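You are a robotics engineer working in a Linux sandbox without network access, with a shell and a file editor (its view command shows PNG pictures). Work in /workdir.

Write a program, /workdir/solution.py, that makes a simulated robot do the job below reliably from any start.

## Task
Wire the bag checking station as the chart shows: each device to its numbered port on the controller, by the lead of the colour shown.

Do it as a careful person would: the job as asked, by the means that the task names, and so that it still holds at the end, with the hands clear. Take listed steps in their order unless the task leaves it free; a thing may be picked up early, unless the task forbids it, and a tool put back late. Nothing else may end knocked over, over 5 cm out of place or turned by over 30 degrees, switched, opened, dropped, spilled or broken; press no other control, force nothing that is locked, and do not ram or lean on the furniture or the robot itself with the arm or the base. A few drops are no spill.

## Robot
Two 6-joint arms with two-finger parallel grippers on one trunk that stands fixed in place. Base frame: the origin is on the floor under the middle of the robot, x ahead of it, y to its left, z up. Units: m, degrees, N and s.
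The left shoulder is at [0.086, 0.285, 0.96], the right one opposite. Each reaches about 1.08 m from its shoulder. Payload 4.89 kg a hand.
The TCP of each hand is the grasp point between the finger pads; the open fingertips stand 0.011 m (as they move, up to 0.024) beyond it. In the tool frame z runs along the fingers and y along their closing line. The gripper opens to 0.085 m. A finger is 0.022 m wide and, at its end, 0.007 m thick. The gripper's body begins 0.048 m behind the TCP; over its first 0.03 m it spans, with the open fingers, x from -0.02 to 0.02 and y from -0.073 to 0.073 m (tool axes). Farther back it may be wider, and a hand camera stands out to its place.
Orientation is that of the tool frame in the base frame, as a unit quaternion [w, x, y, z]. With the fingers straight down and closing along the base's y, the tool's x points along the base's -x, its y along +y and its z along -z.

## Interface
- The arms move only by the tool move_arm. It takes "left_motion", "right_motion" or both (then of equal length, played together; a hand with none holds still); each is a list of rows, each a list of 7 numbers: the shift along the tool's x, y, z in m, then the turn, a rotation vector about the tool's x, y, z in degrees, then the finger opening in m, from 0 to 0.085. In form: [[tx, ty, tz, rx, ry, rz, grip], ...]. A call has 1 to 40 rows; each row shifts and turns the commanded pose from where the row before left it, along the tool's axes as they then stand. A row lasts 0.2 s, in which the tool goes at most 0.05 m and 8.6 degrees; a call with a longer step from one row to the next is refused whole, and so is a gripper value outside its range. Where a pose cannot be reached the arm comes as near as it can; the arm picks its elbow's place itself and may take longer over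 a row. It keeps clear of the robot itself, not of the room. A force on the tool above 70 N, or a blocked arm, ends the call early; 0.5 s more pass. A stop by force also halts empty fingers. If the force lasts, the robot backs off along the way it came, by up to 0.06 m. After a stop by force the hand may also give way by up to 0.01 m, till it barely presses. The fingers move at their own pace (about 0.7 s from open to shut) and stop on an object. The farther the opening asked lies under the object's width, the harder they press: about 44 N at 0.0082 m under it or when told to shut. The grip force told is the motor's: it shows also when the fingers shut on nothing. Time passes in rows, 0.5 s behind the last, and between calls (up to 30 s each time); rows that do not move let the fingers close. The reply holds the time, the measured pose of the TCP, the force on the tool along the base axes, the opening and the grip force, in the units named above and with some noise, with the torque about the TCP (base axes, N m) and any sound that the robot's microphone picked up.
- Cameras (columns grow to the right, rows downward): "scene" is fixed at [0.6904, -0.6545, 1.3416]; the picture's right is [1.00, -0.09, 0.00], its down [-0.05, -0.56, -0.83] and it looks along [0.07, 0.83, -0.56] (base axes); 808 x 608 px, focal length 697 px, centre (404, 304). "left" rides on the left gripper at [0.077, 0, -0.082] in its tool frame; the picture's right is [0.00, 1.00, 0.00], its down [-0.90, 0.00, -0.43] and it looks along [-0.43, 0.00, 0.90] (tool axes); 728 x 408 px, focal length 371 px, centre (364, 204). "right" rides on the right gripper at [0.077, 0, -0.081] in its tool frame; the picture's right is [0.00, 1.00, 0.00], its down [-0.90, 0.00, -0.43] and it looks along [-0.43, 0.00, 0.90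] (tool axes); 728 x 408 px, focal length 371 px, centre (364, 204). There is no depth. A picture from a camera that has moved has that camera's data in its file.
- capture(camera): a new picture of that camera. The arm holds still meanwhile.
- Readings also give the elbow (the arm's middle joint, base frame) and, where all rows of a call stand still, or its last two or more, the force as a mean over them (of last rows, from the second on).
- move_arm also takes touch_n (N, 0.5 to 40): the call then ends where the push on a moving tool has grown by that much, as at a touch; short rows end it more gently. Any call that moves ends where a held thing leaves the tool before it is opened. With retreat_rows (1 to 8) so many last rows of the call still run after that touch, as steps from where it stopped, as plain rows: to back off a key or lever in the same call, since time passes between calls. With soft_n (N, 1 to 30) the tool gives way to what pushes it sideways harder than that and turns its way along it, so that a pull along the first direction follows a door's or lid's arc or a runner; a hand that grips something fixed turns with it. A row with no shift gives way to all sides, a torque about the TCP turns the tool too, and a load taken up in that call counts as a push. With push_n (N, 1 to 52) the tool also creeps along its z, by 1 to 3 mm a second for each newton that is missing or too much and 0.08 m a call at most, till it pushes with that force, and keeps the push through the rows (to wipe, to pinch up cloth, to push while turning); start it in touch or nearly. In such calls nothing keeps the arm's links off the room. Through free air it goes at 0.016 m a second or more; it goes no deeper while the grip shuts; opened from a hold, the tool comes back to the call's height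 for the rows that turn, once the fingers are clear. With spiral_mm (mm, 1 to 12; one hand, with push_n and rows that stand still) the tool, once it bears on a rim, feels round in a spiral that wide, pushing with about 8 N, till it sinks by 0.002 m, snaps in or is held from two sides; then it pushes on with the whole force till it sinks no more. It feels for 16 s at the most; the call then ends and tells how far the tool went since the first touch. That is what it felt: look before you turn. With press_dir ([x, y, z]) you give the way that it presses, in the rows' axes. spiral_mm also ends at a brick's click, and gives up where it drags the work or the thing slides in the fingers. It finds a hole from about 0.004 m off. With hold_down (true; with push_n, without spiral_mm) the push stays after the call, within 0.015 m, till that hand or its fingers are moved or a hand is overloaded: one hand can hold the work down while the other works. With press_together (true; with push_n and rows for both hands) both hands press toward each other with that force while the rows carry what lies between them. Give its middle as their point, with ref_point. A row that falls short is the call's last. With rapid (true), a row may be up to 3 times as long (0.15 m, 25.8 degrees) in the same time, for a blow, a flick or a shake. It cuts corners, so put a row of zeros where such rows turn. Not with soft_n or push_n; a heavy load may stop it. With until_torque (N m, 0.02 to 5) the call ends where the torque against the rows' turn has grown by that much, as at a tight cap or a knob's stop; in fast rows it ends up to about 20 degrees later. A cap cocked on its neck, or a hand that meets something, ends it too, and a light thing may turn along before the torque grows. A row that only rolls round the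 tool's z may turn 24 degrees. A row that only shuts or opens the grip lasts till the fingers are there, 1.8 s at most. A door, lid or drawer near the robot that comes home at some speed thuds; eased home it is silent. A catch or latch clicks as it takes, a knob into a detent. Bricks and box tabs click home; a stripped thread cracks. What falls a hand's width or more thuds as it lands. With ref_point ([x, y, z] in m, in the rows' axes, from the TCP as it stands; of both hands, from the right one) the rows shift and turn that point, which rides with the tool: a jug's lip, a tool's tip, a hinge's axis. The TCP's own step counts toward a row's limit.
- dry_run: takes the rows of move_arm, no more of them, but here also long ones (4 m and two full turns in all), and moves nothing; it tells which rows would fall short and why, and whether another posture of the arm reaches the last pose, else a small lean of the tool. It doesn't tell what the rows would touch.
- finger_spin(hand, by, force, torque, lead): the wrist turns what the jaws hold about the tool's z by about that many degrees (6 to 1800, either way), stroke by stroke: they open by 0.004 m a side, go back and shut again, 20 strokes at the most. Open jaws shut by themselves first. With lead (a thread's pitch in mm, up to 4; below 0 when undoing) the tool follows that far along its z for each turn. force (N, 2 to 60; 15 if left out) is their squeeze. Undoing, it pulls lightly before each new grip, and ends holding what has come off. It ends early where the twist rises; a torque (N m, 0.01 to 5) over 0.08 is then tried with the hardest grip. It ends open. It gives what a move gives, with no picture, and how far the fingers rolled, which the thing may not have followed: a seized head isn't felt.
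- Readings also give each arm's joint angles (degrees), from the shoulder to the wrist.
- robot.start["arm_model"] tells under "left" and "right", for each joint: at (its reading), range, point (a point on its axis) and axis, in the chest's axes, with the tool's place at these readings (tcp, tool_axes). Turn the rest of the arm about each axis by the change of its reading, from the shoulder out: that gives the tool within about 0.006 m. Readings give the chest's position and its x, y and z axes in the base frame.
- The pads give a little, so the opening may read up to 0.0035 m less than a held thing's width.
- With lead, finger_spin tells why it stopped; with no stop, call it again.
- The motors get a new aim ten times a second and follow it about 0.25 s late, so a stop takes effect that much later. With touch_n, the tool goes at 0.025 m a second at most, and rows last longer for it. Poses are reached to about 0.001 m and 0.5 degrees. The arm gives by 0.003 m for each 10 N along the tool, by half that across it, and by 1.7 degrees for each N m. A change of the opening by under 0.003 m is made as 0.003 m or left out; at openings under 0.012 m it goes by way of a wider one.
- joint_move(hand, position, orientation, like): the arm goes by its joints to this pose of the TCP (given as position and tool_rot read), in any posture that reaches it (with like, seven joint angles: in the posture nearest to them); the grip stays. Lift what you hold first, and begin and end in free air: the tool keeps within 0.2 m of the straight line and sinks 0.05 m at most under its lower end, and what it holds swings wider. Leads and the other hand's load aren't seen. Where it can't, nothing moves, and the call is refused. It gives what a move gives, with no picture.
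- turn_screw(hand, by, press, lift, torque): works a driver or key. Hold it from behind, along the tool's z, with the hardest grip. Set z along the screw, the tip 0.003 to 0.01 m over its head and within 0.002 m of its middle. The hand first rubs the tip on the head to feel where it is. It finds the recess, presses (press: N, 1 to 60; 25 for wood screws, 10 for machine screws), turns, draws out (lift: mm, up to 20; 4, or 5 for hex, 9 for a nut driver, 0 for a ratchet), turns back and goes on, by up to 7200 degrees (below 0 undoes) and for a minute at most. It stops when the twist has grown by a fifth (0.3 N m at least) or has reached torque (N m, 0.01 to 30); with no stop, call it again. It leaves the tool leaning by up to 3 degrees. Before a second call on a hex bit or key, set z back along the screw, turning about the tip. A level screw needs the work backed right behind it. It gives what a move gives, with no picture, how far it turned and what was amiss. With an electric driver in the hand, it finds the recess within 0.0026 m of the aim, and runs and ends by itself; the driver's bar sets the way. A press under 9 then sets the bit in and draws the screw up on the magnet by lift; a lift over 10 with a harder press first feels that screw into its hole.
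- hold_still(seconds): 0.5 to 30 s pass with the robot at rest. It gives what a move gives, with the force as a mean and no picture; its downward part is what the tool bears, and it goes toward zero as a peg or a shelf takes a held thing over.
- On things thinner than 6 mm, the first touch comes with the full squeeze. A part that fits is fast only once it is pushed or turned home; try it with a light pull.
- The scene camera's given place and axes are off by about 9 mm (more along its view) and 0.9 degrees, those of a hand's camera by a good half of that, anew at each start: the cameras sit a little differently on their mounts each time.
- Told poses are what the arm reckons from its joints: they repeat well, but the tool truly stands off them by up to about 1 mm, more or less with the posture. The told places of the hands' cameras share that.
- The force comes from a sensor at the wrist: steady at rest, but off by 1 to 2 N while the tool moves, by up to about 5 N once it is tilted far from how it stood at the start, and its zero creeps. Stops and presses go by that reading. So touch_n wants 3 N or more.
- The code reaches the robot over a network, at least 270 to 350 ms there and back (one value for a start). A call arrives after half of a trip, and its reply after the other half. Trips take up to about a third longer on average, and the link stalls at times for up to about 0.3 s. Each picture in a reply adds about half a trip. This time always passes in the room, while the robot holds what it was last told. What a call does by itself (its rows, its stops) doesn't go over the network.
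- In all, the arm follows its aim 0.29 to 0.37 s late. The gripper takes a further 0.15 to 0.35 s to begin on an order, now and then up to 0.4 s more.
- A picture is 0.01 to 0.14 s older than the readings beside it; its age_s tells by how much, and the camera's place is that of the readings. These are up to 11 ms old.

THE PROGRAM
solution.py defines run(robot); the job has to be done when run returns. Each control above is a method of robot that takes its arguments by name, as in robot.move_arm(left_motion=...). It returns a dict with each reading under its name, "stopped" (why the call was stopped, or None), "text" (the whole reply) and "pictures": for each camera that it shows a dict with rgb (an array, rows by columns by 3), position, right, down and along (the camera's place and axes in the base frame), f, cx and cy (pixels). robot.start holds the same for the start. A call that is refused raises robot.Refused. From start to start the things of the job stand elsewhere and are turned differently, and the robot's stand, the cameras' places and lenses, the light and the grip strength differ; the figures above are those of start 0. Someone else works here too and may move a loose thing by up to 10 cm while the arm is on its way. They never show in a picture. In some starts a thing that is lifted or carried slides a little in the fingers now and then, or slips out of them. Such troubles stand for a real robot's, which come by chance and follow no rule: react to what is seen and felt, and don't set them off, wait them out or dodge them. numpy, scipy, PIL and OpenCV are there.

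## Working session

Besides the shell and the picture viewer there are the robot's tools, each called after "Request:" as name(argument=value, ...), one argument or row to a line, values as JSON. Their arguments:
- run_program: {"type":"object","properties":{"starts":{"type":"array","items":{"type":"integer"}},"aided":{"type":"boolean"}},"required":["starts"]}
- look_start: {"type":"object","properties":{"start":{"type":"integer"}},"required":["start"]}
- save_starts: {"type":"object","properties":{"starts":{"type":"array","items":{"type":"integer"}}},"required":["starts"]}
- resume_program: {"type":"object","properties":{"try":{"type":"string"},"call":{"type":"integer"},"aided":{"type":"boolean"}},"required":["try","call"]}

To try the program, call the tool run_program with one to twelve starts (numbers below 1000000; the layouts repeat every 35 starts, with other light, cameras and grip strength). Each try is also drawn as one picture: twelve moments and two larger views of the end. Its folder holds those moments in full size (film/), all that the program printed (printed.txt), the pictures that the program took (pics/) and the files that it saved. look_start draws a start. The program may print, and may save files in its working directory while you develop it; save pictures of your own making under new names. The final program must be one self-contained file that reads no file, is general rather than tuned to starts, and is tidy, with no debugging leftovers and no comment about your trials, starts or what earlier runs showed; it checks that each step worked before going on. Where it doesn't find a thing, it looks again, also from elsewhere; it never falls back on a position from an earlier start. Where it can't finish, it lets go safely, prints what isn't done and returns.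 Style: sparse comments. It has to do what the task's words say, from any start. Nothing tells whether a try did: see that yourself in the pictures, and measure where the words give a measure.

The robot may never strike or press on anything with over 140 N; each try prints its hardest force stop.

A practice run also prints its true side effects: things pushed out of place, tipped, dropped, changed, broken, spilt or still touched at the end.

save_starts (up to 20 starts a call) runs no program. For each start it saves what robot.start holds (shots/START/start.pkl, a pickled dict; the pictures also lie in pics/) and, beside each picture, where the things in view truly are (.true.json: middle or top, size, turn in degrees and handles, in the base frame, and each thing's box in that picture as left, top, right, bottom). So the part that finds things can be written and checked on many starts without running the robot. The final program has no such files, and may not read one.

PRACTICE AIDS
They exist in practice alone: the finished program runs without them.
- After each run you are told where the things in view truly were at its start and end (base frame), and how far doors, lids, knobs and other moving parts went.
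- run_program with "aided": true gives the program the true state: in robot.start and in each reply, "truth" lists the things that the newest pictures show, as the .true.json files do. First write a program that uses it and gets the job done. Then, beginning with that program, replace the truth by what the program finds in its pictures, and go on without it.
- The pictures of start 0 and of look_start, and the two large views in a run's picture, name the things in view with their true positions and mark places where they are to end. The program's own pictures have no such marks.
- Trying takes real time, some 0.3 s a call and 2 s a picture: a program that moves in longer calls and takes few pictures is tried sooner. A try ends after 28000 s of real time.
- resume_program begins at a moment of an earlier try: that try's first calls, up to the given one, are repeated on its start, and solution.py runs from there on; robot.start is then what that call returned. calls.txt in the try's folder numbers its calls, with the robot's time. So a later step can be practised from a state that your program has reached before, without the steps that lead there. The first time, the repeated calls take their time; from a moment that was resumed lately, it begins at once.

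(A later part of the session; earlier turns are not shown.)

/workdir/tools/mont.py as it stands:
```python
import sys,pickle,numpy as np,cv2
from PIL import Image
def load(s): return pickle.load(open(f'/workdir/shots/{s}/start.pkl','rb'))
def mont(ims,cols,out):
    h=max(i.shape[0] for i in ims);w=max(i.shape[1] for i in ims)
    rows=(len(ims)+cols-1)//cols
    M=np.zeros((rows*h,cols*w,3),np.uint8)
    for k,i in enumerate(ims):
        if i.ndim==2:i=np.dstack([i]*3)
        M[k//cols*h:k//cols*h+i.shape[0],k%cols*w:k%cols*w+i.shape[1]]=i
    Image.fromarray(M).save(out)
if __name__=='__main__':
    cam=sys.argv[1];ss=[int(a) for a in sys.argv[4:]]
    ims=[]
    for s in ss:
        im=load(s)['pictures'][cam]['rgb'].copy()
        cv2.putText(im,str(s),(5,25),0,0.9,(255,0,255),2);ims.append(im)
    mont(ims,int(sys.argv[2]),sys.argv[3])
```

```bash
cd /workdir; cat src/00_head.py src/10_view.py src/15_colour.py
```

```text
"""Wires the bag checking station as its chart shows."""
from dataclasses import dataclass, field
from itertools import combinations

import cv2
import numpy as np
from scipy.ndimage import gaussian_filter1d, map_coordinates
from scipy.optimize import least_squares, linear_sum_assignment
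from scipy.spatial import cKDTree
from scipy.spatial.transform import Rotation

HANDS = ("left", "right")
UP = np.array([0.0, 0.0, 1.0])


class Trouble(Exception):
    """A step did not work."""


def turn(axis, degrees):
    return Rotation.from_euler(axis, degrees, degrees=True).as_matrix()


def toward(heading):
    return turn("z", heading)[:, 0]


def heading_of(vector):
    return float(np.degrees(np.arctan2(vector[1], vector[0])))


def wrap(degrees):
    return (degrees + 180) % 360 - 180


def tool_axes(heading, tilt, roll=0.0):
    """Fingers down, leaning forward along the heading, the camera behind them."""
    return turn("z", heading) @ turn("x", roll) @ turn("y", -tilt) @ np.diag([-1.0, 1.0, -1.0])


# ---------------------------------------------------------------- cameras

class View:
    """A picture of a hand camera; its place follows that camera's mount correction."""

    def __init__(self, picture, hand, mounts, tool, opening):
        self.rgb = np.ascontiguousarray(picture["rgb"])
        self.hand, self.mounts, self.tool, self.opening = hand, mounts, tool, opening
        self.told_place = np.array(picture["position"], float)
        axes = np.array([picture["right"], picture["down"], picture["along"]], float).T
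        self.told_axes = Rotation.from_matrix(axes).as_matrix()
        self.lens = np.array([[picture["f"], 0, picture["cx"] - 0.5],
                              [0, picture["f"], picture["cy"] - 0.5], [0, 0, 1]])
        self.grey = cv2.cvtColor(self.rgb, cv2.COLOR_RGB2GRAY)
        self.kept = {}

    def pose(self, mount=None):
        mount = self.mounts[self.hand] if mount is None else mount
        return (self.told_place + self.told_axes @ mount[:3],
                self.told_axes @ cv2.Rodrigues(mount[3:].copy())[0])

    def pixels(self, points):
        place, axes = self.pose()
        local = (np.asarray(points) - place) @ axes @ self.lens.T
        return local[..., :2] / np.maximum(local[..., 2:], 1e-4)

    def rays(self, pixels, mount=None):
        place, axes = self.pose(mount)
        pixels = np.asarray(pixels, float)
        flat = (pixels - self.lens[:2, 2]) / self.lens[0, 0]
        rays = np.concatenate([flat, np.ones_like(flat[..., :1])], -1) @ axes.T
        return place, rays / np.linalg.norm(rays, axis=-1, keepdims=True)

    def on_plane(self, pixels, point, normal):
        place, rays = self.rays(pixels)
        return place + rays * ((point - place) @ normal / (rays @ normal))[..., None]

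    def flatten(self, image, corner, column_step, row_step, size):
        """The image as it falls on a plane grid."""
        place, axes = self.pose()
        grid = self.lens @ axes.T @ np.array([column_step, row_step, corner - place]).T
        return cv2.warpPerspective(image, grid, size, flags=cv2.INTER_LINEAR | cv2.WARP_INVERSE_MAP)

    def clear(self):
        """1 where the hand's own fingers cannot be in the picture."""
        if "clear" not in self.kept:
            mask = np.ones(self.grey.shape, np.uint8)
            place, axes = self.tool
            for part in finger_parts(self.opening, 0.003):
                hull = cv2.convexHull(np.clip(self.pixels(place + part @ axes.T), -3e3, 3e3).astype(np.int32))
                cv2.fillConvexPoly(mask, hull, 0)
            mask[:2] = mask[-2:] = mask[:, :2] = mask[:, -2:] = 0
            self.kept["clear"] = mask
        return self.kept["clear"]


def fingertip(opening):
    """How far the fingertips stand beyond the TCP."""
    return np.sqrt(0.0575 ** 2 - (opening / 2 - 0.0055) ** 2) - 0.0329


def box_corners(xs, ys, zs):
    return np.array([[x, y, z] for x in xs for y in ys for z in zs])


def finger_parts(opening, margin=0.0):
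    """Convex pieces of both fingers and their links, in tool axes."""
    tip, half, m = fingertip(opening), opening / 2, margin

    def cut(x, inner, outer, z):
        return box_corners((-x - m, x + m), (inner - m, outer + m), (z,))

    knuckle = cut(0.014, half, half + 0.031, tip - 0.047)
    root = cut(0.011, half, half + 0.015, tip - 0.034)
    pieces = [np.vstack([cut(0.011, half, half + 0.007, tip + m), root]),
              np.vstack([root, knuckle]),
              np.vstack([cut(0.0195, half, half + 0.014, tip - 0.039), cut(0.0195, 0.007, 0.02, -0.075)]),
              np.vstack([knuckle, cut(0.014, 0.045, 0.068, -0.068 - 0.2 * opening)])]
    return pieces + [piece * [1, -1, 1] for piece in pieces]


def meet(places, rays, owner, count):
    """For each owner, the point nearest to all of its rays."""
    across = np.eye(3) - rays[:, :, None] * rays[:, None, :]
    left, right = np.zeros((count, 3, 3)), np.zeros((count, 3))
    np.add.at(left, owner, across)
    np.add.at(right, owner, np.einsum("nij,nj->ni", across, places))
    return np.linalg.solve(left + 1e-9 * np.eye(3), right[..., None])[..., 0]


def peak(score):
    """The highest value of a score map and its place to a fraction of a cell."""
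    row, column = np.unravel_index(np.argmax(score), score.shape)
    if not (0 < row < score.shape[0] - 1 and 0 < column < score.shape[1] - 1):
        return -1.0, np.array([column, row], float)

    def shift(a, b, c):
        return 0.5 * (a - c) / min(a - 2 * b + c, -1e-9)

    return float(score[row, column]), np.array([column + shift(*score[row, column - 1:column + 2]),
                                                row + shift(*score[row - 1:row + 2, column])])


# ---------------------------------------------------------------- colours

HUES = {"red": 3.0, "yellow": 49.0, "green": 125.0, "blue": 219.0}
CHROMA = {"red": (1.0, -0.5, -0.5), "yellow": (0.5, 0.5, -1.0), "green": (-0.5, 1.0, -0.5), "blue": (-1.0, 0.0, 1.0)}


def balanced(view):
    """The picture with its colour cast taken out, the usual grey at 1."""
    if "balanced" not in view.kept:
        rgb = cv2.GaussianBlur(view.rgb.astype(np.float32), (0, 0), 0.6)
        some = rgb[::4, ::4].reshape(-1, 3)
        some = some[some.sum(1) >= np.percentile(some.sum(1), 55)]
        view.kept["balanced"] = rgb / np.maximum(np.median(some, 0), 1)
    return view.kept["balanced"]


def chroma(view, colour):
    if ("chroma", colour) not in view.kept:
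        view.kept["chroma", colour] = balanced(view) @ np.float32(CHROMA[colour])
    return view.kept["chroma", colour]


def colour_mask(view, colour):
    if ("mask", colour) not in view.kept:
        hue, saturation, value = cv2.split(cv2.cvtColor(balanced(view), cv2.COLOR_RGB2HSV))
        near = np.abs(wrap(hue - HUES[colour])) < (20 if colour in ("red", "yellow") else 28)
        view.kept["mask", colour] = (near & (saturation > 0.3) & (saturation * value > 0.13)).astype(np.uint8)
    return view.kept["mask", colour]
```

```bash
cd /workdir; cat src/20_station.py
```

```text
# ---------------------------------------------------------------- the station

@dataclass
class Front:
    """The upright plane of the boxes' fronts; heading points into the boxes."""
    point: np.ndarray
    heading: float

    @property
    def inward(self):
        return toward(self.heading)

    @property
    def rightward(self):
        return toward(self.heading - 90)

    def gap(self, points):
        return (self.point - points) @ self.inward

    def along(self, points):
        return (points - self.point) @ self.rightward

    def at(self, along, z):
        return self.point * [1, 1, 0] + np.multiply.outer(along, self.rightward) + np.multiply.outer(z, UP)


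class Strip:
    """A part of the front plane, drawn as seen from straight ahead."""

    def __init__(self, front, middle, half_width, half_height, cell):
        self.cell, self.right = cell, front.rightward
        self.size = (2 * round(half_width / cell) + 1, 2 * round(half_height / cell) + 1)
        self.corner = middle - (self.right * (self.size[0] // 2) - UP * (self.size[1] // 2)) * cell

    def draw(self, view, image=None):
        image = view.grey.astype(np.float32) if image is None else image
        return view.flatten(image, self.corner, self.right * self.cell, -UP * self.cell, self.size)

    def point(self, cells):
        cells = np.asarray(cells, float) * self.cell
        return self.corner + cells[..., :1] * self.right - cells[..., 1:] * UP


def stereo_points(first, second):
    sift = cv2.SIFT_create(contrastThreshold=0.015)
    found = [sift.detectAndCompute(cv2.normalize(v.grey, None, 0, 255, cv2.NORM_MINMAX), v.clear())
             for v in (first, second)]
    if min(len(keys) for keys, _ in found) < 2:
        return np.zeros((0, 3))
    (place_a, rays_a), (place_b, rays_b) = [v.rays([k.pt for k in keys])
                                            for v, (keys, _) in zip((first, second), found)]
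    normals = np.cross(rays_a, place_b - place_a)
    normals /= np.linalg.norm(normals, axis=1, keepdims=True)
    allowed = (np.abs(normals @ rays_b.T) < 0.012).astype(np.uint8)
    pairs = np.array([(m[0].queryIdx, m[0].trainIdx)
                      for m in cv2.BFMatcher().knnMatch(found[0][1], found[1][1], 2, allowed)
                      if len(m) == 2 and m[0].distance < 0.75 * m[1].distance], int).reshape(-1, 2)
    count = len(pairs)
    points = meet(np.repeat([place_a, place_b], count, 0), np.vstack([rays_a[pairs[:, 0]], rays_b[pairs[:, 1]]]),
                  np.tile(np.arange(count), 2), count)
    depth = np.einsum("ni,ni->n", points - place_a, rays_a[pairs[:, 0]])
    return points[(depth > 0.1) & (depth < 0.8)]


def upright_plane(points):
    """The upright plane before the robot that carries the widest spread of marks."""
    best, front = 0, None
    for heading in np.arange(-30.0, 30.1, 0.5):
        depth, along = points @ toward(heading), points @ toward(heading - 90)
        for distance in np.unique(np.round(depth / 0.003)) * 0.003:
            on = np.abs(depth - distance) < 0.006
            if on.sum() > best:
                low, high = np.percentile(points[on, 2], (15, 85))
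                cells = {(round(a / 0.01), round(z / 0.012)) for a, z in zip(along[on], points[on, 2])}
                score = len(cells) * min(1.0, (high - low) / 0.02) ** 2
                if score > best:
                    middle = np.median(points[on], 0)
                    best, front = score, Front(middle + toward(heading) * (np.median(depth[on]) - middle @ toward(heading)), heading)
    if best < 15:
        raise Trouble("the fronts of the boxes were not found")
    return front


def follow_marks(views, front, reach):
    """Corners on the front plane, each with its pixel in every view that shows it."""
    strip, half = Strip(front, front.point, 0.55, 0.055, 0.0005), 14
    search = round(reach / strip.cell)
    drawn = [cv2.GaussianBlur(strip.draw(v), (0, 0), 1.0) for v in views]
    valid = [cv2.erode(strip.draw(v, v.clear()), np.ones((2 * half + 1,) * 2), borderValue=0) for v in views]
    grid = strip.point(np.stack(np.meshgrid(np.arange(strip.size[0]), np.arange(strip.size[1])), -1))
    nearness = [ok / np.linalg.norm(grid - v.pose()[0], axis=-1) for v, ok in zip(views, valid)]
    nearest, tracks = np.argmax(nearness, 0), []
    for k, image in enumerate(drawn):
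        corners = cv2.goodFeaturesToTrack(image, 40, 0.08, 14, mask=valid[k] * (nearest == k), blockSize=9)
        for x, y in ([] if corners is None else corners[:, 0].astype(int)):
            patch = image[y - half:y + half + 1, x - half:x + half + 1]
            track = [(k, views[k].pixels(strip.point((x, y))))]
            for j, other in enumerate(drawn):
                if j == k or not valid[j][y, x]:
                    continue
                left, top = max(0, x - half - search), max(0, y - half - search)
                area = other[top:y + half + search + 1, left:x + half + search + 1]
                score, place = peak(cv2.matchTemplate(area, patch, cv2.TM_CCOEFF_NORMED))
                if score > 0.85:
                    track.append((j, views[j].pixels(strip.point(place + (left + half, top + half)))))
            if len(track) >= 3:
                tracks.append(track)
    return tracks


def adjust_mount(views, tracks):
    """The mount correction that makes the rays of each mark meet, and the marks."""
    owner = np.array([k for k, track in enumerate(tracks) for _ in track])
    shown = np.array([j for track in tracks for j, _ in track])
    pixels = np.array([p for track in tracks for _, p in track])

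    def misses(mount):
        places, rays = np.zeros((2, len(owner), 3))
        for j, view in enumerate(views):
            places[shown == j], rays[shown == j] = view.rays(pixels[shown == j], mount)
        points = meet(places, rays, owner, len(tracks))
        seen = points[owner] - places
        return np.cross(seen / np.linalg.norm(seen, axis=1, keepdims=True), rays) * views[0].lens[0, 0], points

    mount, good = views[0].mounts[views[0].hand], np.ones(len(tracks), bool)
    for limit in (3.0, 1.5, 1.2):
        mount = least_squares(lambda m: np.r_[misses(m)[0][good[owner]].ravel(), m[:3] / 0.005, m[3:] / 0.01],
                              mount, loss="soft_l1", f_scale=0.5, x_scale=0.01).x
        miss, points = misses(mount)
        worst = np.zeros(len(tracks))
        np.maximum.at(worst, owner, np.linalg.norm(miss, axis=1))
        good = worst < max(limit, np.median(worst))
    return mount, points[good]


def calibrate(views, front):
    """Corrects one camera's mount; gives the front plane as this camera sees it."""
    for reach in (0.012, 0.004):
        tracks = follow_marks(views, front, reach)
        if len(tracks) < 15:
            raise Trouble("too few marks on the boxes to set the camera by")
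        views[0].mounts[views[0].hand], points = adjust_mount(views, tracks)
        along, gap = front.along(points), front.gap(points)
        line = least_squares(lambda c: c[0] + c[1] * along - gap, [np.median(gap), 0.0],
                             loss="cauchy", f_scale=0.0005).x
        front = Front(front.point - line[0] * front.inward, front.heading - np.degrees(line[1]))
    return front


@dataclass(eq=False)
class Port:
    place: np.ndarray
    shape: str
    on_controller: bool
    name: str = ""
    seated: str = ""


def port_pattern(shape, on_controller, cell):
    """A dark hole with a thin light rim, on a dark or a light face."""
    fine = cell / 4
    across, down = (4 * (2 * round(half / cell) + 1) for half in ((0.011, 0.0085) if shape == "square" else (0.008, 0.008)))
    x, y = np.meshgrid((np.arange(across) - (across - 1) / 2) * fine, (np.arange(down) - (down - 1) / 2) * fine)
    outside = np.maximum(np.abs(x) - 0.0065, np.abs(y) - 0.0045) if shape == "square" else np.hypot(x, y) - 0.0032
    hole, rim, face = (0.0, 1.0, 0.1) if on_controller else (0.0, 0.8, 1.0)
    pattern = np.select([outside < 0, outside < 0.0007], [hole, rim], face).astype(np.float32)
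    return cv2.resize(cv2.GaussianBlur(pattern, (0, 0), 0.0006 / fine), None, fx=0.25, fy=0.25, interpolation=cv2.INTER_AREA)


def port_scores(views, strip, shape, on_controller):
    """How well a port fits at each cell of the strip, over the views that show that cell."""
    pattern = port_pattern(shape, on_controller, strip.cell)
    rows, columns = (n // 2 for n in pattern.shape)
    total, weights = np.zeros((2, strip.size[1], strip.size[0]), np.float32)
    for view in views:
        image = cv2.copyMakeBorder(strip.draw(view), rows, rows, columns, columns, cv2.BORDER_REPLICATE)
        weight = cv2.erode(strip.draw(view, view.clear()), np.ones(pattern.shape), borderValue=0)
        total += weight * cv2.matchTemplate(image, pattern, cv2.TM_CCOEFF_NORMED)
        weights += weight
    return total / np.maximum(weights, min(2, len(views)))


def find_ports(views, front):
    """The ports of the one row that runs along the boxes, from left to right."""
    strip = Strip(front, front.point, 0.55, 0.045, 0.0005)
    found = []
    for shape in ("square", "round"):
        for on_controller in (True, False):
            score = port_scores(views, strip, shape, on_controller)
            tops = (score == cv2.dilate(score, np.ones((21, 21)))) & (score > (0.5 if on_controller else 0.8))
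            for row, column in zip(*np.nonzero(tops)):
                place = strip.point(peak(score[row - 2:row + 3, column - 2:column + 3])[1] + (column - 2, row - 2))
                found.append((score[row, column], Port(place, shape, on_controller)))
    found.sort(key=lambda item: -item[0])
    rows = [[item for item in found if abs(item[1].place[2] - port.place[2]) < 0.0025] for _, port in found]
    ports = []
    for _, port in max(rows, key=lambda row: sum(score ** 4 for score, _ in row), default=[]):
        if all(np.linalg.norm(port.place - other.place) > 0.025 for other in ports):
            ports.append(port)
    return sorted(ports, key=lambda port: front.along(port.place))
```

```bash
cd /workdir; cat src/25_chart.py src/30_plug.py; cat dev/base.py tools/load.py
```

```text
# ---------------------------------------------------------------- the chart

def word_shapes(grey):
    """A line of dark lettering cut to its extent and brought to one size, with and without its outer strokes."""
    ink = 1 - grey / np.maximum(cv2.morphologyEx(grey, cv2.MORPH_CLOSE, np.ones((11, 11))), 1)
    height = len(ink)
    _, _, boxes, middles = cv2.connectedComponentsWithStats((ink > 0.45 * np.percentile(ink, 98)).astype(np.uint8))
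    letters = [box for box, middle in zip(boxes[1:], middles[1:])
               if 0.2 * height < box[3] < 0.75 * height and abs(middle[1] - height / 2) < 0.25 * height]
    lines = []
    for box in sorted(letters, key=lambda box: box[0]):
        if not lines or box[0] - max(b[0] + b[2] for b in lines[-1]) > 0.9 * box[3]:
            lines.append([])
        lines[-1].append(box)
    line = np.array(max(lines, key=lambda line: sum(box[4] for box in line), default=[]))
    shapes = []
    for part in (line, line[1:], line[:-1], line[1:-1]):
        if len(part):
            top, bottom = int(np.median(part[:, 1])), int(np.median(part[:, 1] + part[:, 3]))
            cut = ink[top:bottom, part[0, 0]:(part[:, 0] + part[:, 2]).max()]
            if cut.shape[1] > 5 * cut.shape[0] > 0:
                shape = cv2.GaussianBlur(cv2.resize(cut, (160, 16), interpolation=cv2.INTER_AREA), (0, 0), 1.3)
                shape -= shape.mean(1, keepdims=True)
                shapes.append(shape / (np.linalg.norm(shape) + 1e-9))
    return shapes


def likeness(firsts, seconds):
    return max((float((np.roll(a, shift, 1) * b).sum()) for a in firsts for b in seconds for shift in (-2, -1, 0, 1, 2)),
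               default=0.0)


def device_label(views, front, port):
    """The lettering over a device's port, from each view that shows most of its place."""
    strip = Strip(front, port.place + 0.019 * UP, 0.07, 0.011, 0.0004)
    return [shape for view in views if strip.draw(view, view.clear()).mean() > 0.7 for shape in word_shapes(strip.draw(view))]


def colour_bars(view, colour):
    """Both ends of each level stroke of a colour, the end on the robot's left first."""
    count, labels, boxes, _ = cv2.connectedComponentsWithStats(colour_mask(view, colour))
    bars = []
    for k in range(1, count):
        if boxes[k, 2] > 30 and boxes[k, 2] > 2.5 * boxes[k, 3]:
            cells = np.argwhere(labels == k)[:, ::-1]
            part = (cells[:, 0] - boxes[k, 0]) / boxes[k, 2]
            bars.append(np.array([cells[part > 0.86].mean(0), cells[part < 0.14].mean(0)]))
    return bars


def read_chart(view):
    """Top to bottom, each row's lead colour and the lettering of its device."""
    choices = [[]]
    for colour in HUES:
        choices = [rows + [(colour, bar)] for rows in choices for bar in colour_bars(view, colour)]
    grid = np.array([[end, row] for row in range(4) for end in range(2)], np.float32)
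    best = (1.5, None, None)
    for rows in choices:
        rows.sort(key=lambda row: -view.rays(row[1][0])[1][2])
        ends = np.vstack([bar for _, bar in rows]).astype(np.float32)
        plane = cv2.findHomography(grid, ends)[0]
        if plane is not None:
            miss = np.abs(cv2.perspectiveTransform(grid[None], plane)[0] - ends).max()
            best = min(best, (miss, rows, plane), key=lambda item: item[0])
    _, rows, plane = best
    if rows is None:
        raise Trouble("the chart's four rows were not found")
    chart = []
    for number, (colour, _) in enumerate(rows):
        cut = plane @ np.array([[2.1 / 400, 0, 1.05], [0, 0.8 / 50, number - 0.4], [0, 0, 1]])
        grey = cv2.warpPerspective(view.grey.astype(np.float32), cut, (400, 50), flags=cv2.INTER_CUBIC | cv2.WARP_INVERSE_MAP)
        chart.append((colour, word_shapes(grey)))
    return chart


# ---------------------------------------------------------------- plugs

def ring(x, radius):
    angles = np.arange(16) * np.pi / 8
    return np.c_[np.full(16, x), radius * np.cos(angles), radius * np.sin(angles)]


def rounded_box(half, radius):
    steps = np.vstack([np.eye(3), np.sqrt(0.5) * (1 - np.eye(3))]) * radius
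    return np.vstack([(np.array(half) - radius + steps) * signs for signs in box_corners(*[(-1, 1)] * 3)])


class Model:
    """A plug about the middle of its body, x toward its tip."""

    def __init__(self, shape, length, width, height, tip):
        self.length, self.width, self.height, self.tip = length, width, height, tip
        half = length / 2
        self.boot = np.vstack([ring(-half, 0.0036), ring(-half - 0.011, 0.0026), ring(-half - 0.016, 0.0026)])
        if shape == "square":
            self.body = rounded_box((half, width / 2, height / 2), 0.0012)
            self.metal = box_corners((half, half + tip), (-0.006, 0.006), (-0.004, 0.004))
        else:
            self.body = np.vstack([ring(half, width / 2), ring(-half + 0.001, width / 2), ring(-half, width / 2 - 0.001)])
            self.metal = np.vstack([ring(half, 0.0028), ring(half + tip, 0.002)])


MODELS = {"square": Model("square", 0.028, 0.016, 0.014, 0.012), "round": Model("round", 0.028, 0.014, 0.014, 0.009)}


@dataclass(eq=False)
class Plug:
    """pose holds the body's middle, then heading, pitch (tip up) and roll."""
    colour: str
    shape: str
    pose: np.ndarray
    fit: float = 0.0

    @property
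    def model(self):
        return MODELS[self.shape]

    @property
    def place(self):
        return self.pose[:3]

    @property
    def heading(self):
        return self.pose[3]

    def points(self, local, pose=None):
        pose = self.pose if pose is None else pose
        axes = Rotation.from_euler("ZYX", pose[3:] * [1, -1, 1], degrees=True).as_matrix()
        return pose[:3] + np.asarray(local) @ axes.T

    def tip(self):
        return self.points([self.model.length / 2 + self.model.tip, 0, 0])


def sample(image, pixels):
    return map_coordinates(image, [pixels[..., 1], pixels[..., 0]], order=1, mode="constant", output=np.float32)


def depth_inside(corners, pixels):
    """How far pixels lie inside the convex hull of the corners."""
    hull = cv2.convexHull(corners.astype(np.float32))[:, 0]
    edges = np.roll(hull, -1, 0) - hull
    inward = np.c_[-edges[:, 1], edges[:, 0]] / (np.linalg.norm(edges, axis=1, keepdims=True) + 1e-9)
    return (pixels @ inward.T - (hull * inward).sum(1)).min(1)


def outline(view, plug, count=64):
    """Points of the body on its outline in the view, with the outward ways there."""
    body = plug.model.body
    corners = view.pixels(plug.points(body))
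    order = cv2.convexHull(corners.astype(np.float32), returnPoints=False)[:, 0]
    edges = corners[np.roll(order, -1)] - corners[order]
    lengths = np.linalg.norm(edges, axis=1) + 1e-9
    ends = np.cumsum(lengths)
    at = (np.arange(count) + 0.5) / count * ends[-1]
    edge = np.searchsorted(ends, at)
    part = (1 - (ends[edge] - at) / lengths[edge])[:, None]
    local = body[order[edge]] * (1 - part) + body[np.roll(order, -1)[edge]] * part
    outward = np.c_[edges[edge, 1], -edges[edge, 0]] / lengths[edge, None]
    pixels = view.pixels(plug.points(local))
    keep = depth_inside(view.pixels(plug.points(plug.model.boot)), pixels) < -1.5
    if (view.pose()[0] - plug.place) @ toward(plug.heading) > plug.model.length / 2:
        keep &= depth_inside(view.pixels(plug.points(plug.model.metal)), pixels) < -1.0
    height, width = view.grey.shape
    keep &= np.all((pixels > 3) & (pixels < (width - 4, height - 4)), axis=1)
    return local[keep], pixels[keep], outward[keep]


def colour_edges(view, colour, pixels, outward, reach):
    """How far outward the colour ends at each pixel; NaN where it does not."""
    steps = np.arange(-reach - 3, reach + 3.01, 0.5)
    line = pixels[:, None] + steps[:, None] * outward[:, None]
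    level = sample(chroma(view, colour), line)
    inside = sample(colour_mask(view, colour), line)
    fall = -gaussian_filter1d(level, 1.2, axis=1, order=1)
    middle = slice(6, len(steps) - 6)
    ends = (inside[:, :-12] + inside[:, 2:-10] > 1.2) & (level[:, 12:] < 0.45 * level[:, 1:-11])
    best = np.argmax(fall[:, middle] * ends * np.exp(-0.5 * (steps[middle] / reach) ** 2), axis=1)
    rows = np.arange(len(pixels))
    a, b, c = (fall[rows, best + 6 + k] for k in (-1, 0, 1))
    found = steps[best + 6] + 0.5 * np.clip(0.5 * (a - c) / np.minimum(a - 2 * b + c, -1e-9), -1, 1)
    return np.where(ends[rows, best] & (b > 0), found, np.nan)


def fit_plug(views, plug, slack, reaches=(0.005, 0.003, 0.0015, 0.001), anchor=None):
    """Moves the model till its outline lies on the colour's edge; slack tells how far each figure may be off."""
    anchor = plug.pose.copy() if anchor is None else anchor
    plug, slack = Plug(plug.colour, plug.shape, plug.pose.copy()), np.array(slack, float)
    for reach in reaches:
        marks, total = [], 0
        for view in views:
            scale = view.lens[0, 0] / np.linalg.norm(plug.place - view.pose()[0])
            local, pixels, outward = outline(view, plug)
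            total += len(local)
            if len(local):
                shift = colour_edges(view, plug.colour, pixels, outward, max(2.0, round(reach * scale)))
                ok = np.isfinite(shift)
                marks.append((view, local[ok], pixels[ok] + shift[ok, None] * outward[ok], outward[ok], scale))
        if sum(len(mark[1]) for mark in marks) < 12:
            return plug

        def misses(pose):
            return np.concatenate([((view.pixels(plug.points(local, pose)) - edge) * outward).sum(1) / scale
                                   for view, local, edge, outward, scale in marks])

        soft = max(0.0003, reach / 3)
        plug.pose = least_squares(lambda pose: np.r_[soft * np.arcsinh(misses(pose) / soft) / 0.0008, (pose - anchor) / slack],
                                  plug.pose, x_scale=[0.001] * 3 + [3.0] * 3, max_nfev=6).x
    plug.fit = float(np.exp(-0.5 * (misses(plug.pose) / 0.0008) ** 2).sum() / max(total, 40))
    return plug

import numpy as np, cv2, pickle
from scipy.spatial.transform import Rotation as Rot

VERB = False
def qmat(q): return Rot.from_quat([q[1], q[2], q[3], q[0]]).as_matrix()
def tool(yaw, tilt):
    base = np.array([[-1., 0, 0], [0, 1, 0], [0, 0, -1]])
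    return Rot.from_euler('z', yaw, degrees=True).as_matrix() @ Rot.from_euler('y', -tilt, degrees=True).as_matrix() @ base

class Bot:
    def __init__(s, robot):
        s.r = robot; s.last = robot.start; s.grip = {'left': .085, 'right': .085}; s.log = []
    def pose(s, h):
        return np.array(s.last[h + '_position']), qmat(s.last[h + '_tool_rot'])
    def rows(s, h, way, grip, step=.04, turn=7.5):
        p, R = s.pose(h); out = []
        for p1, R1 in way:
            p1 = np.array(p1, float)
            rv = Rot.from_matrix(R.T @ R1).as_rotvec()
            n = max(1, int(np.ceil(max(np.linalg.norm(p1 - p) / step, np.degrees(np.linalg.norm(rv)) / turn))))
            d = (p1 - p) / n; dR = Rot.from_rotvec(rv / n).as_matrix()
            for i in range(n):
                out.append([*map(float, R.T @ d), *map(float, np.degrees(rv / n)), grip]); R = R @ dR
            p = p1
        return out
    def go(s, h, way, grip=None, step=.04, **kw):
        if grip is not None: s.grip[h] = grip
        rows = s.rows(h, way, s.grip[h], step)
        for i in range(0, len(rows), 40):
            s.last = s.r.move_arm(**{h + '_motion': rows[i:i + 40]}, **kw)
        p, R = s.pose(h)
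        if VERB: print('go', h, 'err mm', np.round((p - way[-1][0]) * 1e3, 1), 'deg', np.round(np.degrees(Rot.from_matrix(R.T @ way[-1][1]).as_rotvec()), 2), s.last['stopped'], 't', s.last['t'], list(s.last['pictures']))
        return s.last
    def snap(s, cam, tag=''):
        r = s.r.capture(camera=cam)
        s.log.append(dict(tag=tag, cam=cam, reply=r))
        return r
    def save(s): pickle.dump(s.log, open('log.pkl', 'wb'))
def show(b, h, tag):
    r = b.last
    print(tag, 'p', r[h+'_position'], 'F', r[h+'_wrist_force'], 'T', r[h+'_ft_torque'], 'w', r[h+'_gripper_width'], r[h+'_gripper_force'], '|', (r['stopped'] or '')[:150], '|', {k: v for k, v in r.items() if not k.startswith(('left', 'right', 'chest', 'text', 'pictures', 'truth', 'stopped'))})
def plugs(b, cam, col):
    r = b.snap(cam)
    T = [t for t in r['truth'] if t['name'] == col + ' plug']
    print('  truth', [(t['centre'], t['yaw'], t['tilt'], t['foot_top_z']) for t in T])
    return T
def both(b, L, R):
    rl = b.rows('left', [L], b.grip['left']); rr = b.rows('right', [R], b.grip['right'])
    n = max(len(rl), len(rr))
    rl += [[0] * 6 + [b.grip['left']]] * (n - len(rl)); rr += [[0] * 6 + [b.grip['right']]] * (n - len(rr))
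    b.last = b.r.move_arm(left_motion=rl, right_motion=rr)
    for h, w in (('left', L), ('right', R)):
        e = np.linalg.norm(b.pose(h)[0] - w[0])
        if e > .003 or b.last['stopped']: print(h, w[0], e, b.last['stopped'])
def snap2(b, tag):
    for h in ('left', 'right'):
        b.snap(h, tag); b.log[-1]['pose'] = b.pose(h)
import glob,pickle,sys,time
sys.path.insert(0,'/workdir/tools')
from mont import mont
import os
for f in sorted(glob.glob('/workdir/src/*.py')): exec(compile(open(f).read(),f,'exec'))
def survey(run):
    L=pickle.load(open(f'/workdir/runs/{run}/log.pkl','rb'));mounts={h:np.zeros(6) for h in HANDS};V={}
    for e in L:
        v=View(e['reply']['pictures'][e['cam']],e['cam'],mounts,e['pose'],.085);v.truth=e['reply'].get('truth');V[e['cam'],e['tag']]=v
    return V,mounts
np.set_printoptions(suppress=True,linewidth=160,precision=4)
def calibrated(s):
    V,M=survey(f'008_start{s}');m,fr=pickle.load(open('/workdir/view/cal.pkl','rb'))[s];M.update(m)
    return V,{h:Front(*fr[h]) for h in fr}
```

```bash
cd /workdir; cat tools/t_cal.py tools/t_dim.py tools/mont.py tools/mp.py tools/lg.py; cat dev/e5.py dev/e4.py dev/e6.py dev/e7.py; ls view | head -50; ls shots/0 shots/0/pics
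```

```text
exec(open('/workdir/tools/load.py').read())
out={}
for s in range(12):
    V,M=survey(f'008_start{s}');t=time.time()
    pts=np.vstack([stereo_points(V[h,'pairA'],V[h,'pairB']) for h in HANDS])
    F=upright_plane(pts);print(s,len(pts),F.point,F.heading,round(time.time()-t,1))
    fr={}
    for h in HANDS:
        vs=[V[h,k] for k in ('pairA','pairB','yawR','yawL','top','near','near2')]
        fr[h]=f=calibrate(vs,F)
        print('   ',h,f.point,round(f.heading,2),M[h][:3]*1e3,np.degrees(M[h][3:]),round(time.time()-t,1))
    out[s]=(M,{h:(f.point,f.heading) for h,f in fr.items()})
pickle.dump(out,open('/workdir/view/cal.pkl','wb'))
exec(open('/workdir/tools/load.py').read())
SH={'red':'round','yellow':'round','green':'square','blue':'square'}
def draw(v,plugs):
    im=cv2.resize(v.rgb,None,fx=3,fy=3,interpolation=cv2.INTER_CUBIC)
    for p in plugs:
        for part,c in ((p.model.body,(255,255,255)),(p.model.boot,(0,0,0)),(p.model.metal,(255,0,255))):
            cv2.polylines(im,[cv2.convexHull(((v.pixels(p.points(part))+.5)*3-.5).round().astype(np.int32))],True,c,1)
    return im
if __name__=='__main__':
  ims=[]
  for s in (0,4,6,9):
    V,F=calibrated(s)
    for h,col in (('left','red'),('right','green')):
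        T=[t for t in V[h,'leads'].truth if t['name']==col+' plug']
        for t in T[:2]:
            vs=[V[h,k] for k in ('yawR','yawL','top','near','near2')]
            row=[]
            for L in (.025,.026,.027,.028,.029):
                MODELS[SH[col]]=Model(SH[col],L,*((.016,.014,.012) if col=='green' else (.014,.014,.01)))
                p=Plug(col,SH[col],np.r_[t['centre'],t['yaw']+90,0,0])
                vv=[v for v in vs if sample(v.clear(),v.pixels(p.points([[.02,0,0],[-.02,0,0]]))).min()>.9]
                if not vv: break
                q=fit_plug(vv,p,[.01,.01,.005,20,5,5]);row.append(round(q.fit,3))
                if L==.027:
                    qq=q
                    for v in vv[:2]:
                        c=(v.pixels(q.place)*3).astype(int);im=np.pad(draw(v,[q]),((200,200),(200,200),(0,0)));ims.append(im[c[1]+70:c[1]+330,c[0]+10:c[0]+390])
            if row: print(s,col,len(vv),row,'d',(turn('z',-p.heading)@(qq.place-p.place)*1e3).round(1),(qq.pose[3:]-p.pose[3:]).round(1))
  mont(ims[:16],4,'/workdir/view/a.png')
import sys,pickle,numpy as np,cv2
from PIL import Image
def load(s): return pickle.load(open(f'/workdir/shots/{s}/start.pkl','rb'))
def mont(ims,cols,out):
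    h=max(i.shape[0] for i in ims);w=max(i.shape[1] for i in ims)
    rows=(len(ims)+cols-1)//cols
    M=np.zeros((rows*h,cols*w,3),np.uint8)
    for k,i in enumerate(ims):
        if i.ndim==2:i=np.dstack([i]*3)
        M[k//cols*h:k//cols*h+i.shape[0],k%cols*w:k%cols*w+i.shape[1]]=i
    Image.fromarray(M).save(out)
if __name__=='__main__':
    cam=sys.argv[1];ss=[int(a) for a in sys.argv[4:]]
    ims=[]
    for s in ss:
        im=load(s)['pictures'][cam]['rgb'].copy()
        cv2.putText(im,str(s),(5,25),0,0.9,(255,0,255),2);ims.append(im)
    mont(ims,int(sys.argv[2]),sys.argv[3])
import sys;sys.path.insert(0,'/workdir/tools')
from mont import *
import glob,os
# usage: mp.py out cols scale files...
ims=[]
for f in sys.argv[4:]:
    im=np.array(Image.open(f).convert('RGB'));s=float(sys.argv[3])
    if s!=1: im=cv2.resize(im,None,fx=s,fy=s,interpolation=cv2.INTER_AREA if s<1 else cv2.INTER_CUBIC)
    cv2.putText(im,os.path.basename(f)[:-4],(5,18),0,0.6,(255,0,255),2);ims.append(im)
mont(ims,int(sys.argv[2]),sys.argv[1])
import sys,pickle;sys.path.insert(0,'/workdir/tools')
from mont import *
def log(run): return pickle.load(open(f'/workdir/runs/{run}/log.pkl','rb'))
if __name__=='__main__':
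    L=log(sys.argv[1]);ims=[]
    for e in L:
        im=cv2.resize(e['reply']['pictures'][e['cam']]['rgb'],None,fx=.62,fy=.62,interpolation=cv2.INTER_AREA)
        cv2.putText(im,e['tag']+e['cam'],(5,18),0,0.6,(255,0,255),2);ims.append(im)
    mont(ims,4,'/workdir/view/a.png')
def run(robot):
    b = Bot(robot)
    for tag, x, dy, z, yaw, tilt in (('leads', .72, 0, 1.02, 0, -10), ('pairA', .73, .07, .95, 0, 30), ('pairB', .73, -.03, .95, 0, 30), ('chart', .78, -.05, .98, 0, 50),
                                  ('yawR', .79, -.02, .86, -30, 25), ('near', .79, -.07, .83, 0, 30), ('near2', .79, .05, .83, 0, 30), ('yawL', .79, .02, .86, 30, 25), ('top', .80, 0, .92, 0, 0)):
        both(b, ([x, .30 + dy, z], tool(yaw, tilt)), ([x, -.04 + dy, z], tool(yaw, tilt)))
        snap2(b, tag)
    b.save()
def run(robot):
    b = Bot(robot); h = 'right'; TILT = 20; b.grip[h] = 0.
    b.last = robot.hold_still(seconds=.5); show(b, h, 'start')
    R = tool(0, TILT); p0 = np.array([.845, .0352, .8008])
    for dy, dz in ((0, 0), (1.5, 0), (2.5, 0), (3.5, 0), (-1.5, 0), (-2.5, 0), (-3.5, 0), (0, 1.5), (0, 2.5), (0, 3.5), (0, -1.5), (0, -2.5), (0, -3.5)):
        p = p0 + np.array([0, dy, dz]) / 1e3
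        b.go(h, [(p - [.003, 0, 0], R)]); b.go(h, [(p, R)]); q = b.pose(h)[0]
        b.go(h, [(p + [.013, 0, 0], R)], step=.002, touch_n=10)
        print((dy, dz), 'from', ((q - p0) * 1e3).round(1), 'to', ((b.pose(h)[0] - p0) * 1e3).round(1), b.last[h + '_wrist_force'], bool(b.last['stopped']))
        b.go(h, [(b.pose(h)[0] - [.013, 0, 0], R)])
    p = p0 + np.array([0, 3, 3]) / 1e3
    b.go(h, [(p, R)]); b.go(h, [(p + [.013, 0, 0], R)], step=.002, touch_n=4); show(b, h, 'touch')
    b.last = robot.move_arm(right_motion=[[0, 0, 0, 0, 0, 0, 0.]] * 3, push_n=30, spiral_mm=5, press_dir=[float(v) for v in R.T @ [1, 0, 0]]); show(b, h, 'spiral'); print(b.last['stopped'])
    plugs(b, h, 'green')
    b.last = robot.hold_still(seconds=.5); show(b, h, 'after')
def tipz(w): return np.sqrt(0.0575 ** 2 - (w / 2 - 0.0055) ** 2) - 0.0329
def run(robot):
    b = Bot(robot)
    for h, col, c in (('right', 'green', [.864, -.039]), ('left', 'red', [.866, .174])):
        R = tool(0, 15)
        p = np.array([.8714, c[1], .765]) - R[:, 2] * tipz(0)
        b.go(h, [(p + [-.03, 0, .1], R), (p + [-.03, 0, .02], R), (p, R)], grip=0.); plugs(b, h, col)
        b.go(h, [(p - [0, 0, .02], R)], step=.002, touch_n=4); show(b, h, 'touch'); plugs(b, h, col)
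        rows = b.rows(h, [(b.pose(h)[0] + [-.04, 0, 0], R)], 0., .004)
        b.last = robot.move_arm(**{h + '_motion': rows}, push_n=5); show(b, h, 'drag'); plugs(b, h, col)
        b.go(h, [(b.pose(h)[0] + [0, 0, .05], R)]); plugs(b, h, col)
        b.go(h, [([.65, .4 if h == 'left' else -.2, 1.0], R)])
def tipz(w): return np.sqrt(0.0575 ** 2 - (w / 2 - 0.0055) ** 2) - 0.0329
def run(robot):
    b = Bot(robot)
    for h, col, c, head, w, sh, z in (('right', 'green', [.864, -.039], 6, .05, .0055, .7505), ('left', 'red', [.866, .174], -35, .036, -.001, .7505)):
        R = tool(head, 20); Rz = Rot.from_euler('z', head, degrees=True).as_matrix()
        p = np.array([c[0], c[1], z]) + Rz @ [.002 if col == 'green' else -.004, sh, .001] - R[:, 2] * tipz(w)
        b.go(h, [(p + [-.04, 0, .1], R), (p + [-.04, 0, .02], R), (p + [0, 0, .015], R)], grip=w, touch_n=None) if False else b.go(h, [(p + [-.04, 0, .1], R), (p + [-.04, 0, .02], R)], grip=w)
        b.go(h, [(p + [0, 0, .015], R)], step=.005, touch_n=5); show(b, h, 'over'); plugs(b, h, col)
        b.go(h, [(p - [0, 0, .008], R)], step=.002, touch_n=3); show(b, h, 'touch'); print(p); plugs(b, h, col)
        b.go(h, [b.pose(h)], grip=w - .018); b.last = robot.hold_still(seconds=.5); show(b, h, 'shut'); plugs(b, h, col)
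        q = b.pose(h)[0]
        b.go(h, [(q + [0, 0, .004], R), (q + [-.03, 0, .004], R), (q + [-.03, 0, 0.], R)], step=.01); show(b, h, 'moved'); plugs(b, h, col)
        b.go(h, [b.pose(h)], grip=w)
        b.go(h, [(b.pose(h)[0] + [0, 0, .05], R)]); plugs(b, h, col)
        b.go(h, [([.65, .4 if h == 'left' else -.2, 1.0], R)])
a.png
b.png
cal.pkl
shots/0:
pics
start.pkl

shots/0/pics:
000_left.json
000_left.png
000_left.true.json
000_right.json
000_right.png
000_right.true.json
000_scene.json
000_scene.png
000_scene.true.json
```

View /workdir/start0/pics/000_scene.png

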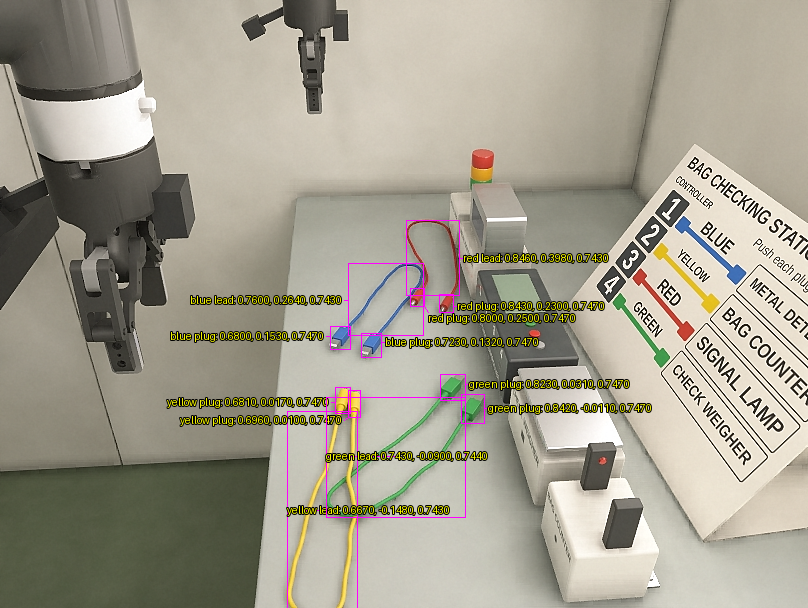

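```bash
cd /workdir; python tools/lg.py 008_start6; python - <<'E'
import json,glob
for s in range(35):
    P={}
    for f in glob.glob(f'/workdir/shots/{s}/pics/*.true.json'):
        d=json.load(open(f))
        d=d if isinstance(d,list) else d.get('things',d)
        for t in d:
            if t['name'].endswith('plug'): P[(t['name'][0],round(t['centre'][0],3),round(t['centre'][1],3))]=round(t['yaw']+90)
    print(s,' '.join(f'{k[0]}({k[1]:.3f},{k[2]:.3f},{(v+180)%360-180})' for k,v in sorted(P.items())))
E
```

```text
0 b(0.680,0.153,-116) b(0.723,0.132,-116) g(0.823,0.031,52) g(0.842,-0.011,56) r(0.800,0.250,-115) r(0.843,0.230,-115) y(0.681,0.017,79) y(0.696,0.010,87)
1 b(0.634,0.196,-77) b(0.681,0.207,-77) g(0.806,0.057,106) g(0.852,0.070,106) r(0.758,0.134,-67) r(0.803,0.153,-67) y(0.662,0.098,85) y(0.709,0.094,85)
2 b(0.658,0.278,-57) b(0.698,0.304,-57) g(0.782,0.031,65) g(0.840,0.012,54) r(0.795,0.182,-92) r(0.843,0.180,-92) y(0.672,0.079,111) y(0.715,0.102,115)
3 b(0.634,0.204,-71) b(0.680,0.220,-71) g(0.812,0.123,120) g(0.854,0.148,120) r(0.804,0.239,-55) r(0.843,0.267,-55) y(0.662,0.028,89) y(0.710,0.027,89)
4 b(0.668,0.173,-95) b(0.715,0.169,-95) g(0.778,-0.003,95) g(0.826,0.001,95) r(0.777,0.126,-98) r(0.824,0.119,-98) y(0.634,0.038,-116) y(0.677,0.013,57)
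5 b(0.688,0.172,-88) b(0.736,0.174,-88) g(0.816,0.044,69) g(0.861,0.027,69) r(0.797,0.126,-87) r(0.845,0.128,-87) y(0.653,0.024,92) y(0.701,0.025,92)
6 b(0.696,0.180,-116) b(0.739,0.159,-116) g(0.816,-0.045,96) g(0.864,-0.039,96) r(0.827,0.202,-126) r(0.866,0.174,-125) y(0.656,0.075,57) y(0.698,0.049,58)
7 b(0.695,0.189,-51) b(0.732,0.219,-51) g(0.754,-0.028,104) g(0.801,-0.017,104) r(0.783,0.250,-83) r(0.831,0.256,-83) y(0.656,0.008,79) y(0.703,-0.001,79)
8 b(0.673,0.098,-120) b(0.715,0.074,-120) g(0.786,-0.059,117) g(0.828,-0.037,117) r(0.771,0.202,-116) r(0.814,0.181,-116) y(0.679,0.001,60) y(0.721,-0.023,60)
9 b(0.691,0.253,-76) b(0.738,0.265,-76) g(0.764,-0.023,114) g(0.808,-0.003,114) r(0.808,0.186,-88) r(0.856,0.187,-88) y(0.637,0.092,91) y(0.685,0.093,91)
10 b(0.686,0.188,-55) b(0.725,0.216,-55) g(0.773,0.049,93) g(0.815,0.053,94) r(0.812,0.185,-105) r(0.858,0.172,-105) y(0.676,0.057,113) y(0.719,0.076,105)
11 b(0.650,0.229,-74) b(0.696,0.243,-74) g(0.786,0.073,101) g(0.833,0.082,101) r(0.759,0.210,-73) r(0.805,0.224,-73) y(0.668,0.002,116) y(0.712,0.023,116)
12 b(0.633,0.130,-91) b(0.681,0.129,-91) g(0.777,0.069,108) g(0.822,0.084,108) r(0.759,0.167,-101) r(0.806,0.158,-101) y(0.651,-0.023,78) y(0.698,-0.033,78)
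13 b(0.635,0.129,-90) b(0.683,0.130,-90) g(0.818,0.019,121) g(0.859,0.043,121) r(0.811,0.221,-85) r(0.859,0.225,-85) y(0.652,0.006,89) y(0.700,0.005,89)
14 b(0.661,0.334,-115) b(0.704,0.313,-115) g(0.818,0.105,88) g(0.861,0.102,83) r(0.763,0.312,-106) r(0.810,0.299,-106) y(0.680,0.094,118) y(0.712,0.102,115)
15 b(0.664,0.188,-91) b(0.711,0.161,-94) g(0.811,0.122,63) g(0.850,0.087,66) r(0.792,0.221,-60) r(0.807,0.240,-69) y(0.677,-0.018,108) y(0.720,-0.003,109)
16 b(0.690,0.233,-63) b(0.732,0.255,-63) g(0.789,-0.050,116) g(0.833,-0.030,116) r(0.782,0.122,-78) r(0.829,0.132,-78) y(0.688,-0.045,103) y(0.735,-0.034,103)
17 b(0.709,0.122,-71) b(0.754,0.138,-71) g(0.809,0.083,99) g(0.856,0.091,99) r(0.809,0.302,-124) r(0.849,0.275,-124) y(0.690,0.004,55) y(0.729,-0.023,55)
18 b(0.696,0.119,-76) b(0.742,0.131,-76) g(0.818,0.018,55) g(0.857,-0.010,55) r(0.801,0.284,-107) r(0.847,0.270,-107) y(0.734,-0.046,81) y(0.782,-0.053,81)
19 b(0.807,0.182,-89) b(0.855,0.182,-89) g(0.748,0.112,92) g(0.800,0.113,89) r(0.790,0.309,-109) r(0.836,0.293,-109) y(0.649,0.105,107) y(0.695,0.091,109)
20 b(0.709,0.153,-102) b(0.756,0.143,-102) g(0.772,0.011,106) g(0.805,0.023,103) r(0.816,0.198,-94) r(0.864,0.194,-94) y(0.649,0.035,115) y(0.695,0.048,104)
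21 b(0.658,0.164,-84) b(0.705,0.170,-84) g(0.779,0.099,112) g(0.823,0.117,112) r(0.794,0.184,-63) r(0.837,0.206,-63) y(0.660,0.071,102) y(0.707,0.080,102)
22 b(0.655,0.136,-87) b(0.703,0.138,-87) g(0.768,0.007,57) g(0.807,-0.017,55) r(0.819,0.181,-113) r(0.863,0.162,-113) y(0.633,0.044,90) y(0.678,0.044,85)
23 b(0.650,0.247,-60) b(0.691,0.271,-60) g(0.764,0.022,88) g(0.814,0.021,83) r(0.804,0.276,-74) r(0.851,0.289,-74) y(0.675,0.117,93) y(0.725,0.118,90)
24 b(0.645,0.177,-81) b(0.690,0.188,-71) g(0.770,0.049,125) g(0.809,0.077,125) r(0.770,0.158,-67) r(0.816,0.175,-67) y(0.628,0.075,-113) y(0.671,0.050,57)
25 b(0.684,0.171,-74) b(0.731,0.184,-74) g(0.773,0.067,69) g(0.818,0.050,69) r(0.787,0.190,-125) r(0.827,0.163,-125) y(0.649,0.079,77) y(0.695,0.068,77)
26 b(0.665,0.206,-80) b(0.713,0.214,-80) g(0.764,0.112,103) g(0.811,0.123,103) r(0.764,0.225,-85) r(0.812,0.229,-85) y(0.662,0.032,99) y(0.709,0.040,99)
27 b(0.670,0.173,-100) b(0.717,0.165,-100) g(0.811,0.110,100) g(0.859,0.118,100) r(0.817,0.177,-81) r(0.864,0.185,-81) y(0.645,0.015,67) y(0.689,-0.004,67)
28 b(0.740,0.175,-89) b(0.788,0.176,-89) g(0.776,0.060,76) g(0.823,0.049,76) r(0.817,0.260,-115) r(0.860,0.240,-115) y(0.743,-0.038,99) y(0.790,-0.030,99)
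29 b(0.670,0.205,-114) b(0.714,0.186,-114) g(0.792,-0.015,83) g(0.829,-0.010,92) r(0.821,0.238,-99) r(0.868,0.231,-99) y(0.675,0.044,116) y(0.719,0.047,103)
30 b(0.661,0.136,-96) b(0.709,0.131,-96) g(0.796,-0.063,107) g(0.842,-0.049,107) r(0.830,0.229,-114) r(0.874,0.209,-113) y(0.667,0.035,86) y(0.715,0.031,86)
31 b(0.681,0.164,-86) b(0.729,0.167,-86) g(0.766,0.040,68) g(0.810,0.020,68) r(0.800,0.156,-126) r(0.839,0.128,-126) y(0.670,-0.045,94) y(0.697,-0.037,98)
32 b(0.719,0.208,-95) b(0.767,0.203,-95) g(0.805,0.022,106) g(0.851,0.035,106) r(0.816,0.266,-124) r(0.857,0.237,-125) y(0.644,0.101,107) y(0.690,0.115,107)
33 b(0.702,0.164,-94) b(0.750,0.161,-94) g(0.810,0.157,58) g(0.850,0.132,58) r(0.817,0.236,-81) r(0.864,0.243,-81) y(0.673,0.087,72) y(0.719,0.072,72)
34 b(0.661,0.123,-75) b(0.707,0.135,-75) g(0.774,0.031,102) g(0.821,0.042,102) r(0.788,0.230,-93) r(0.836,0.228,-93) y(0.638,0.037,108) y(0.684,0.052,108)
```

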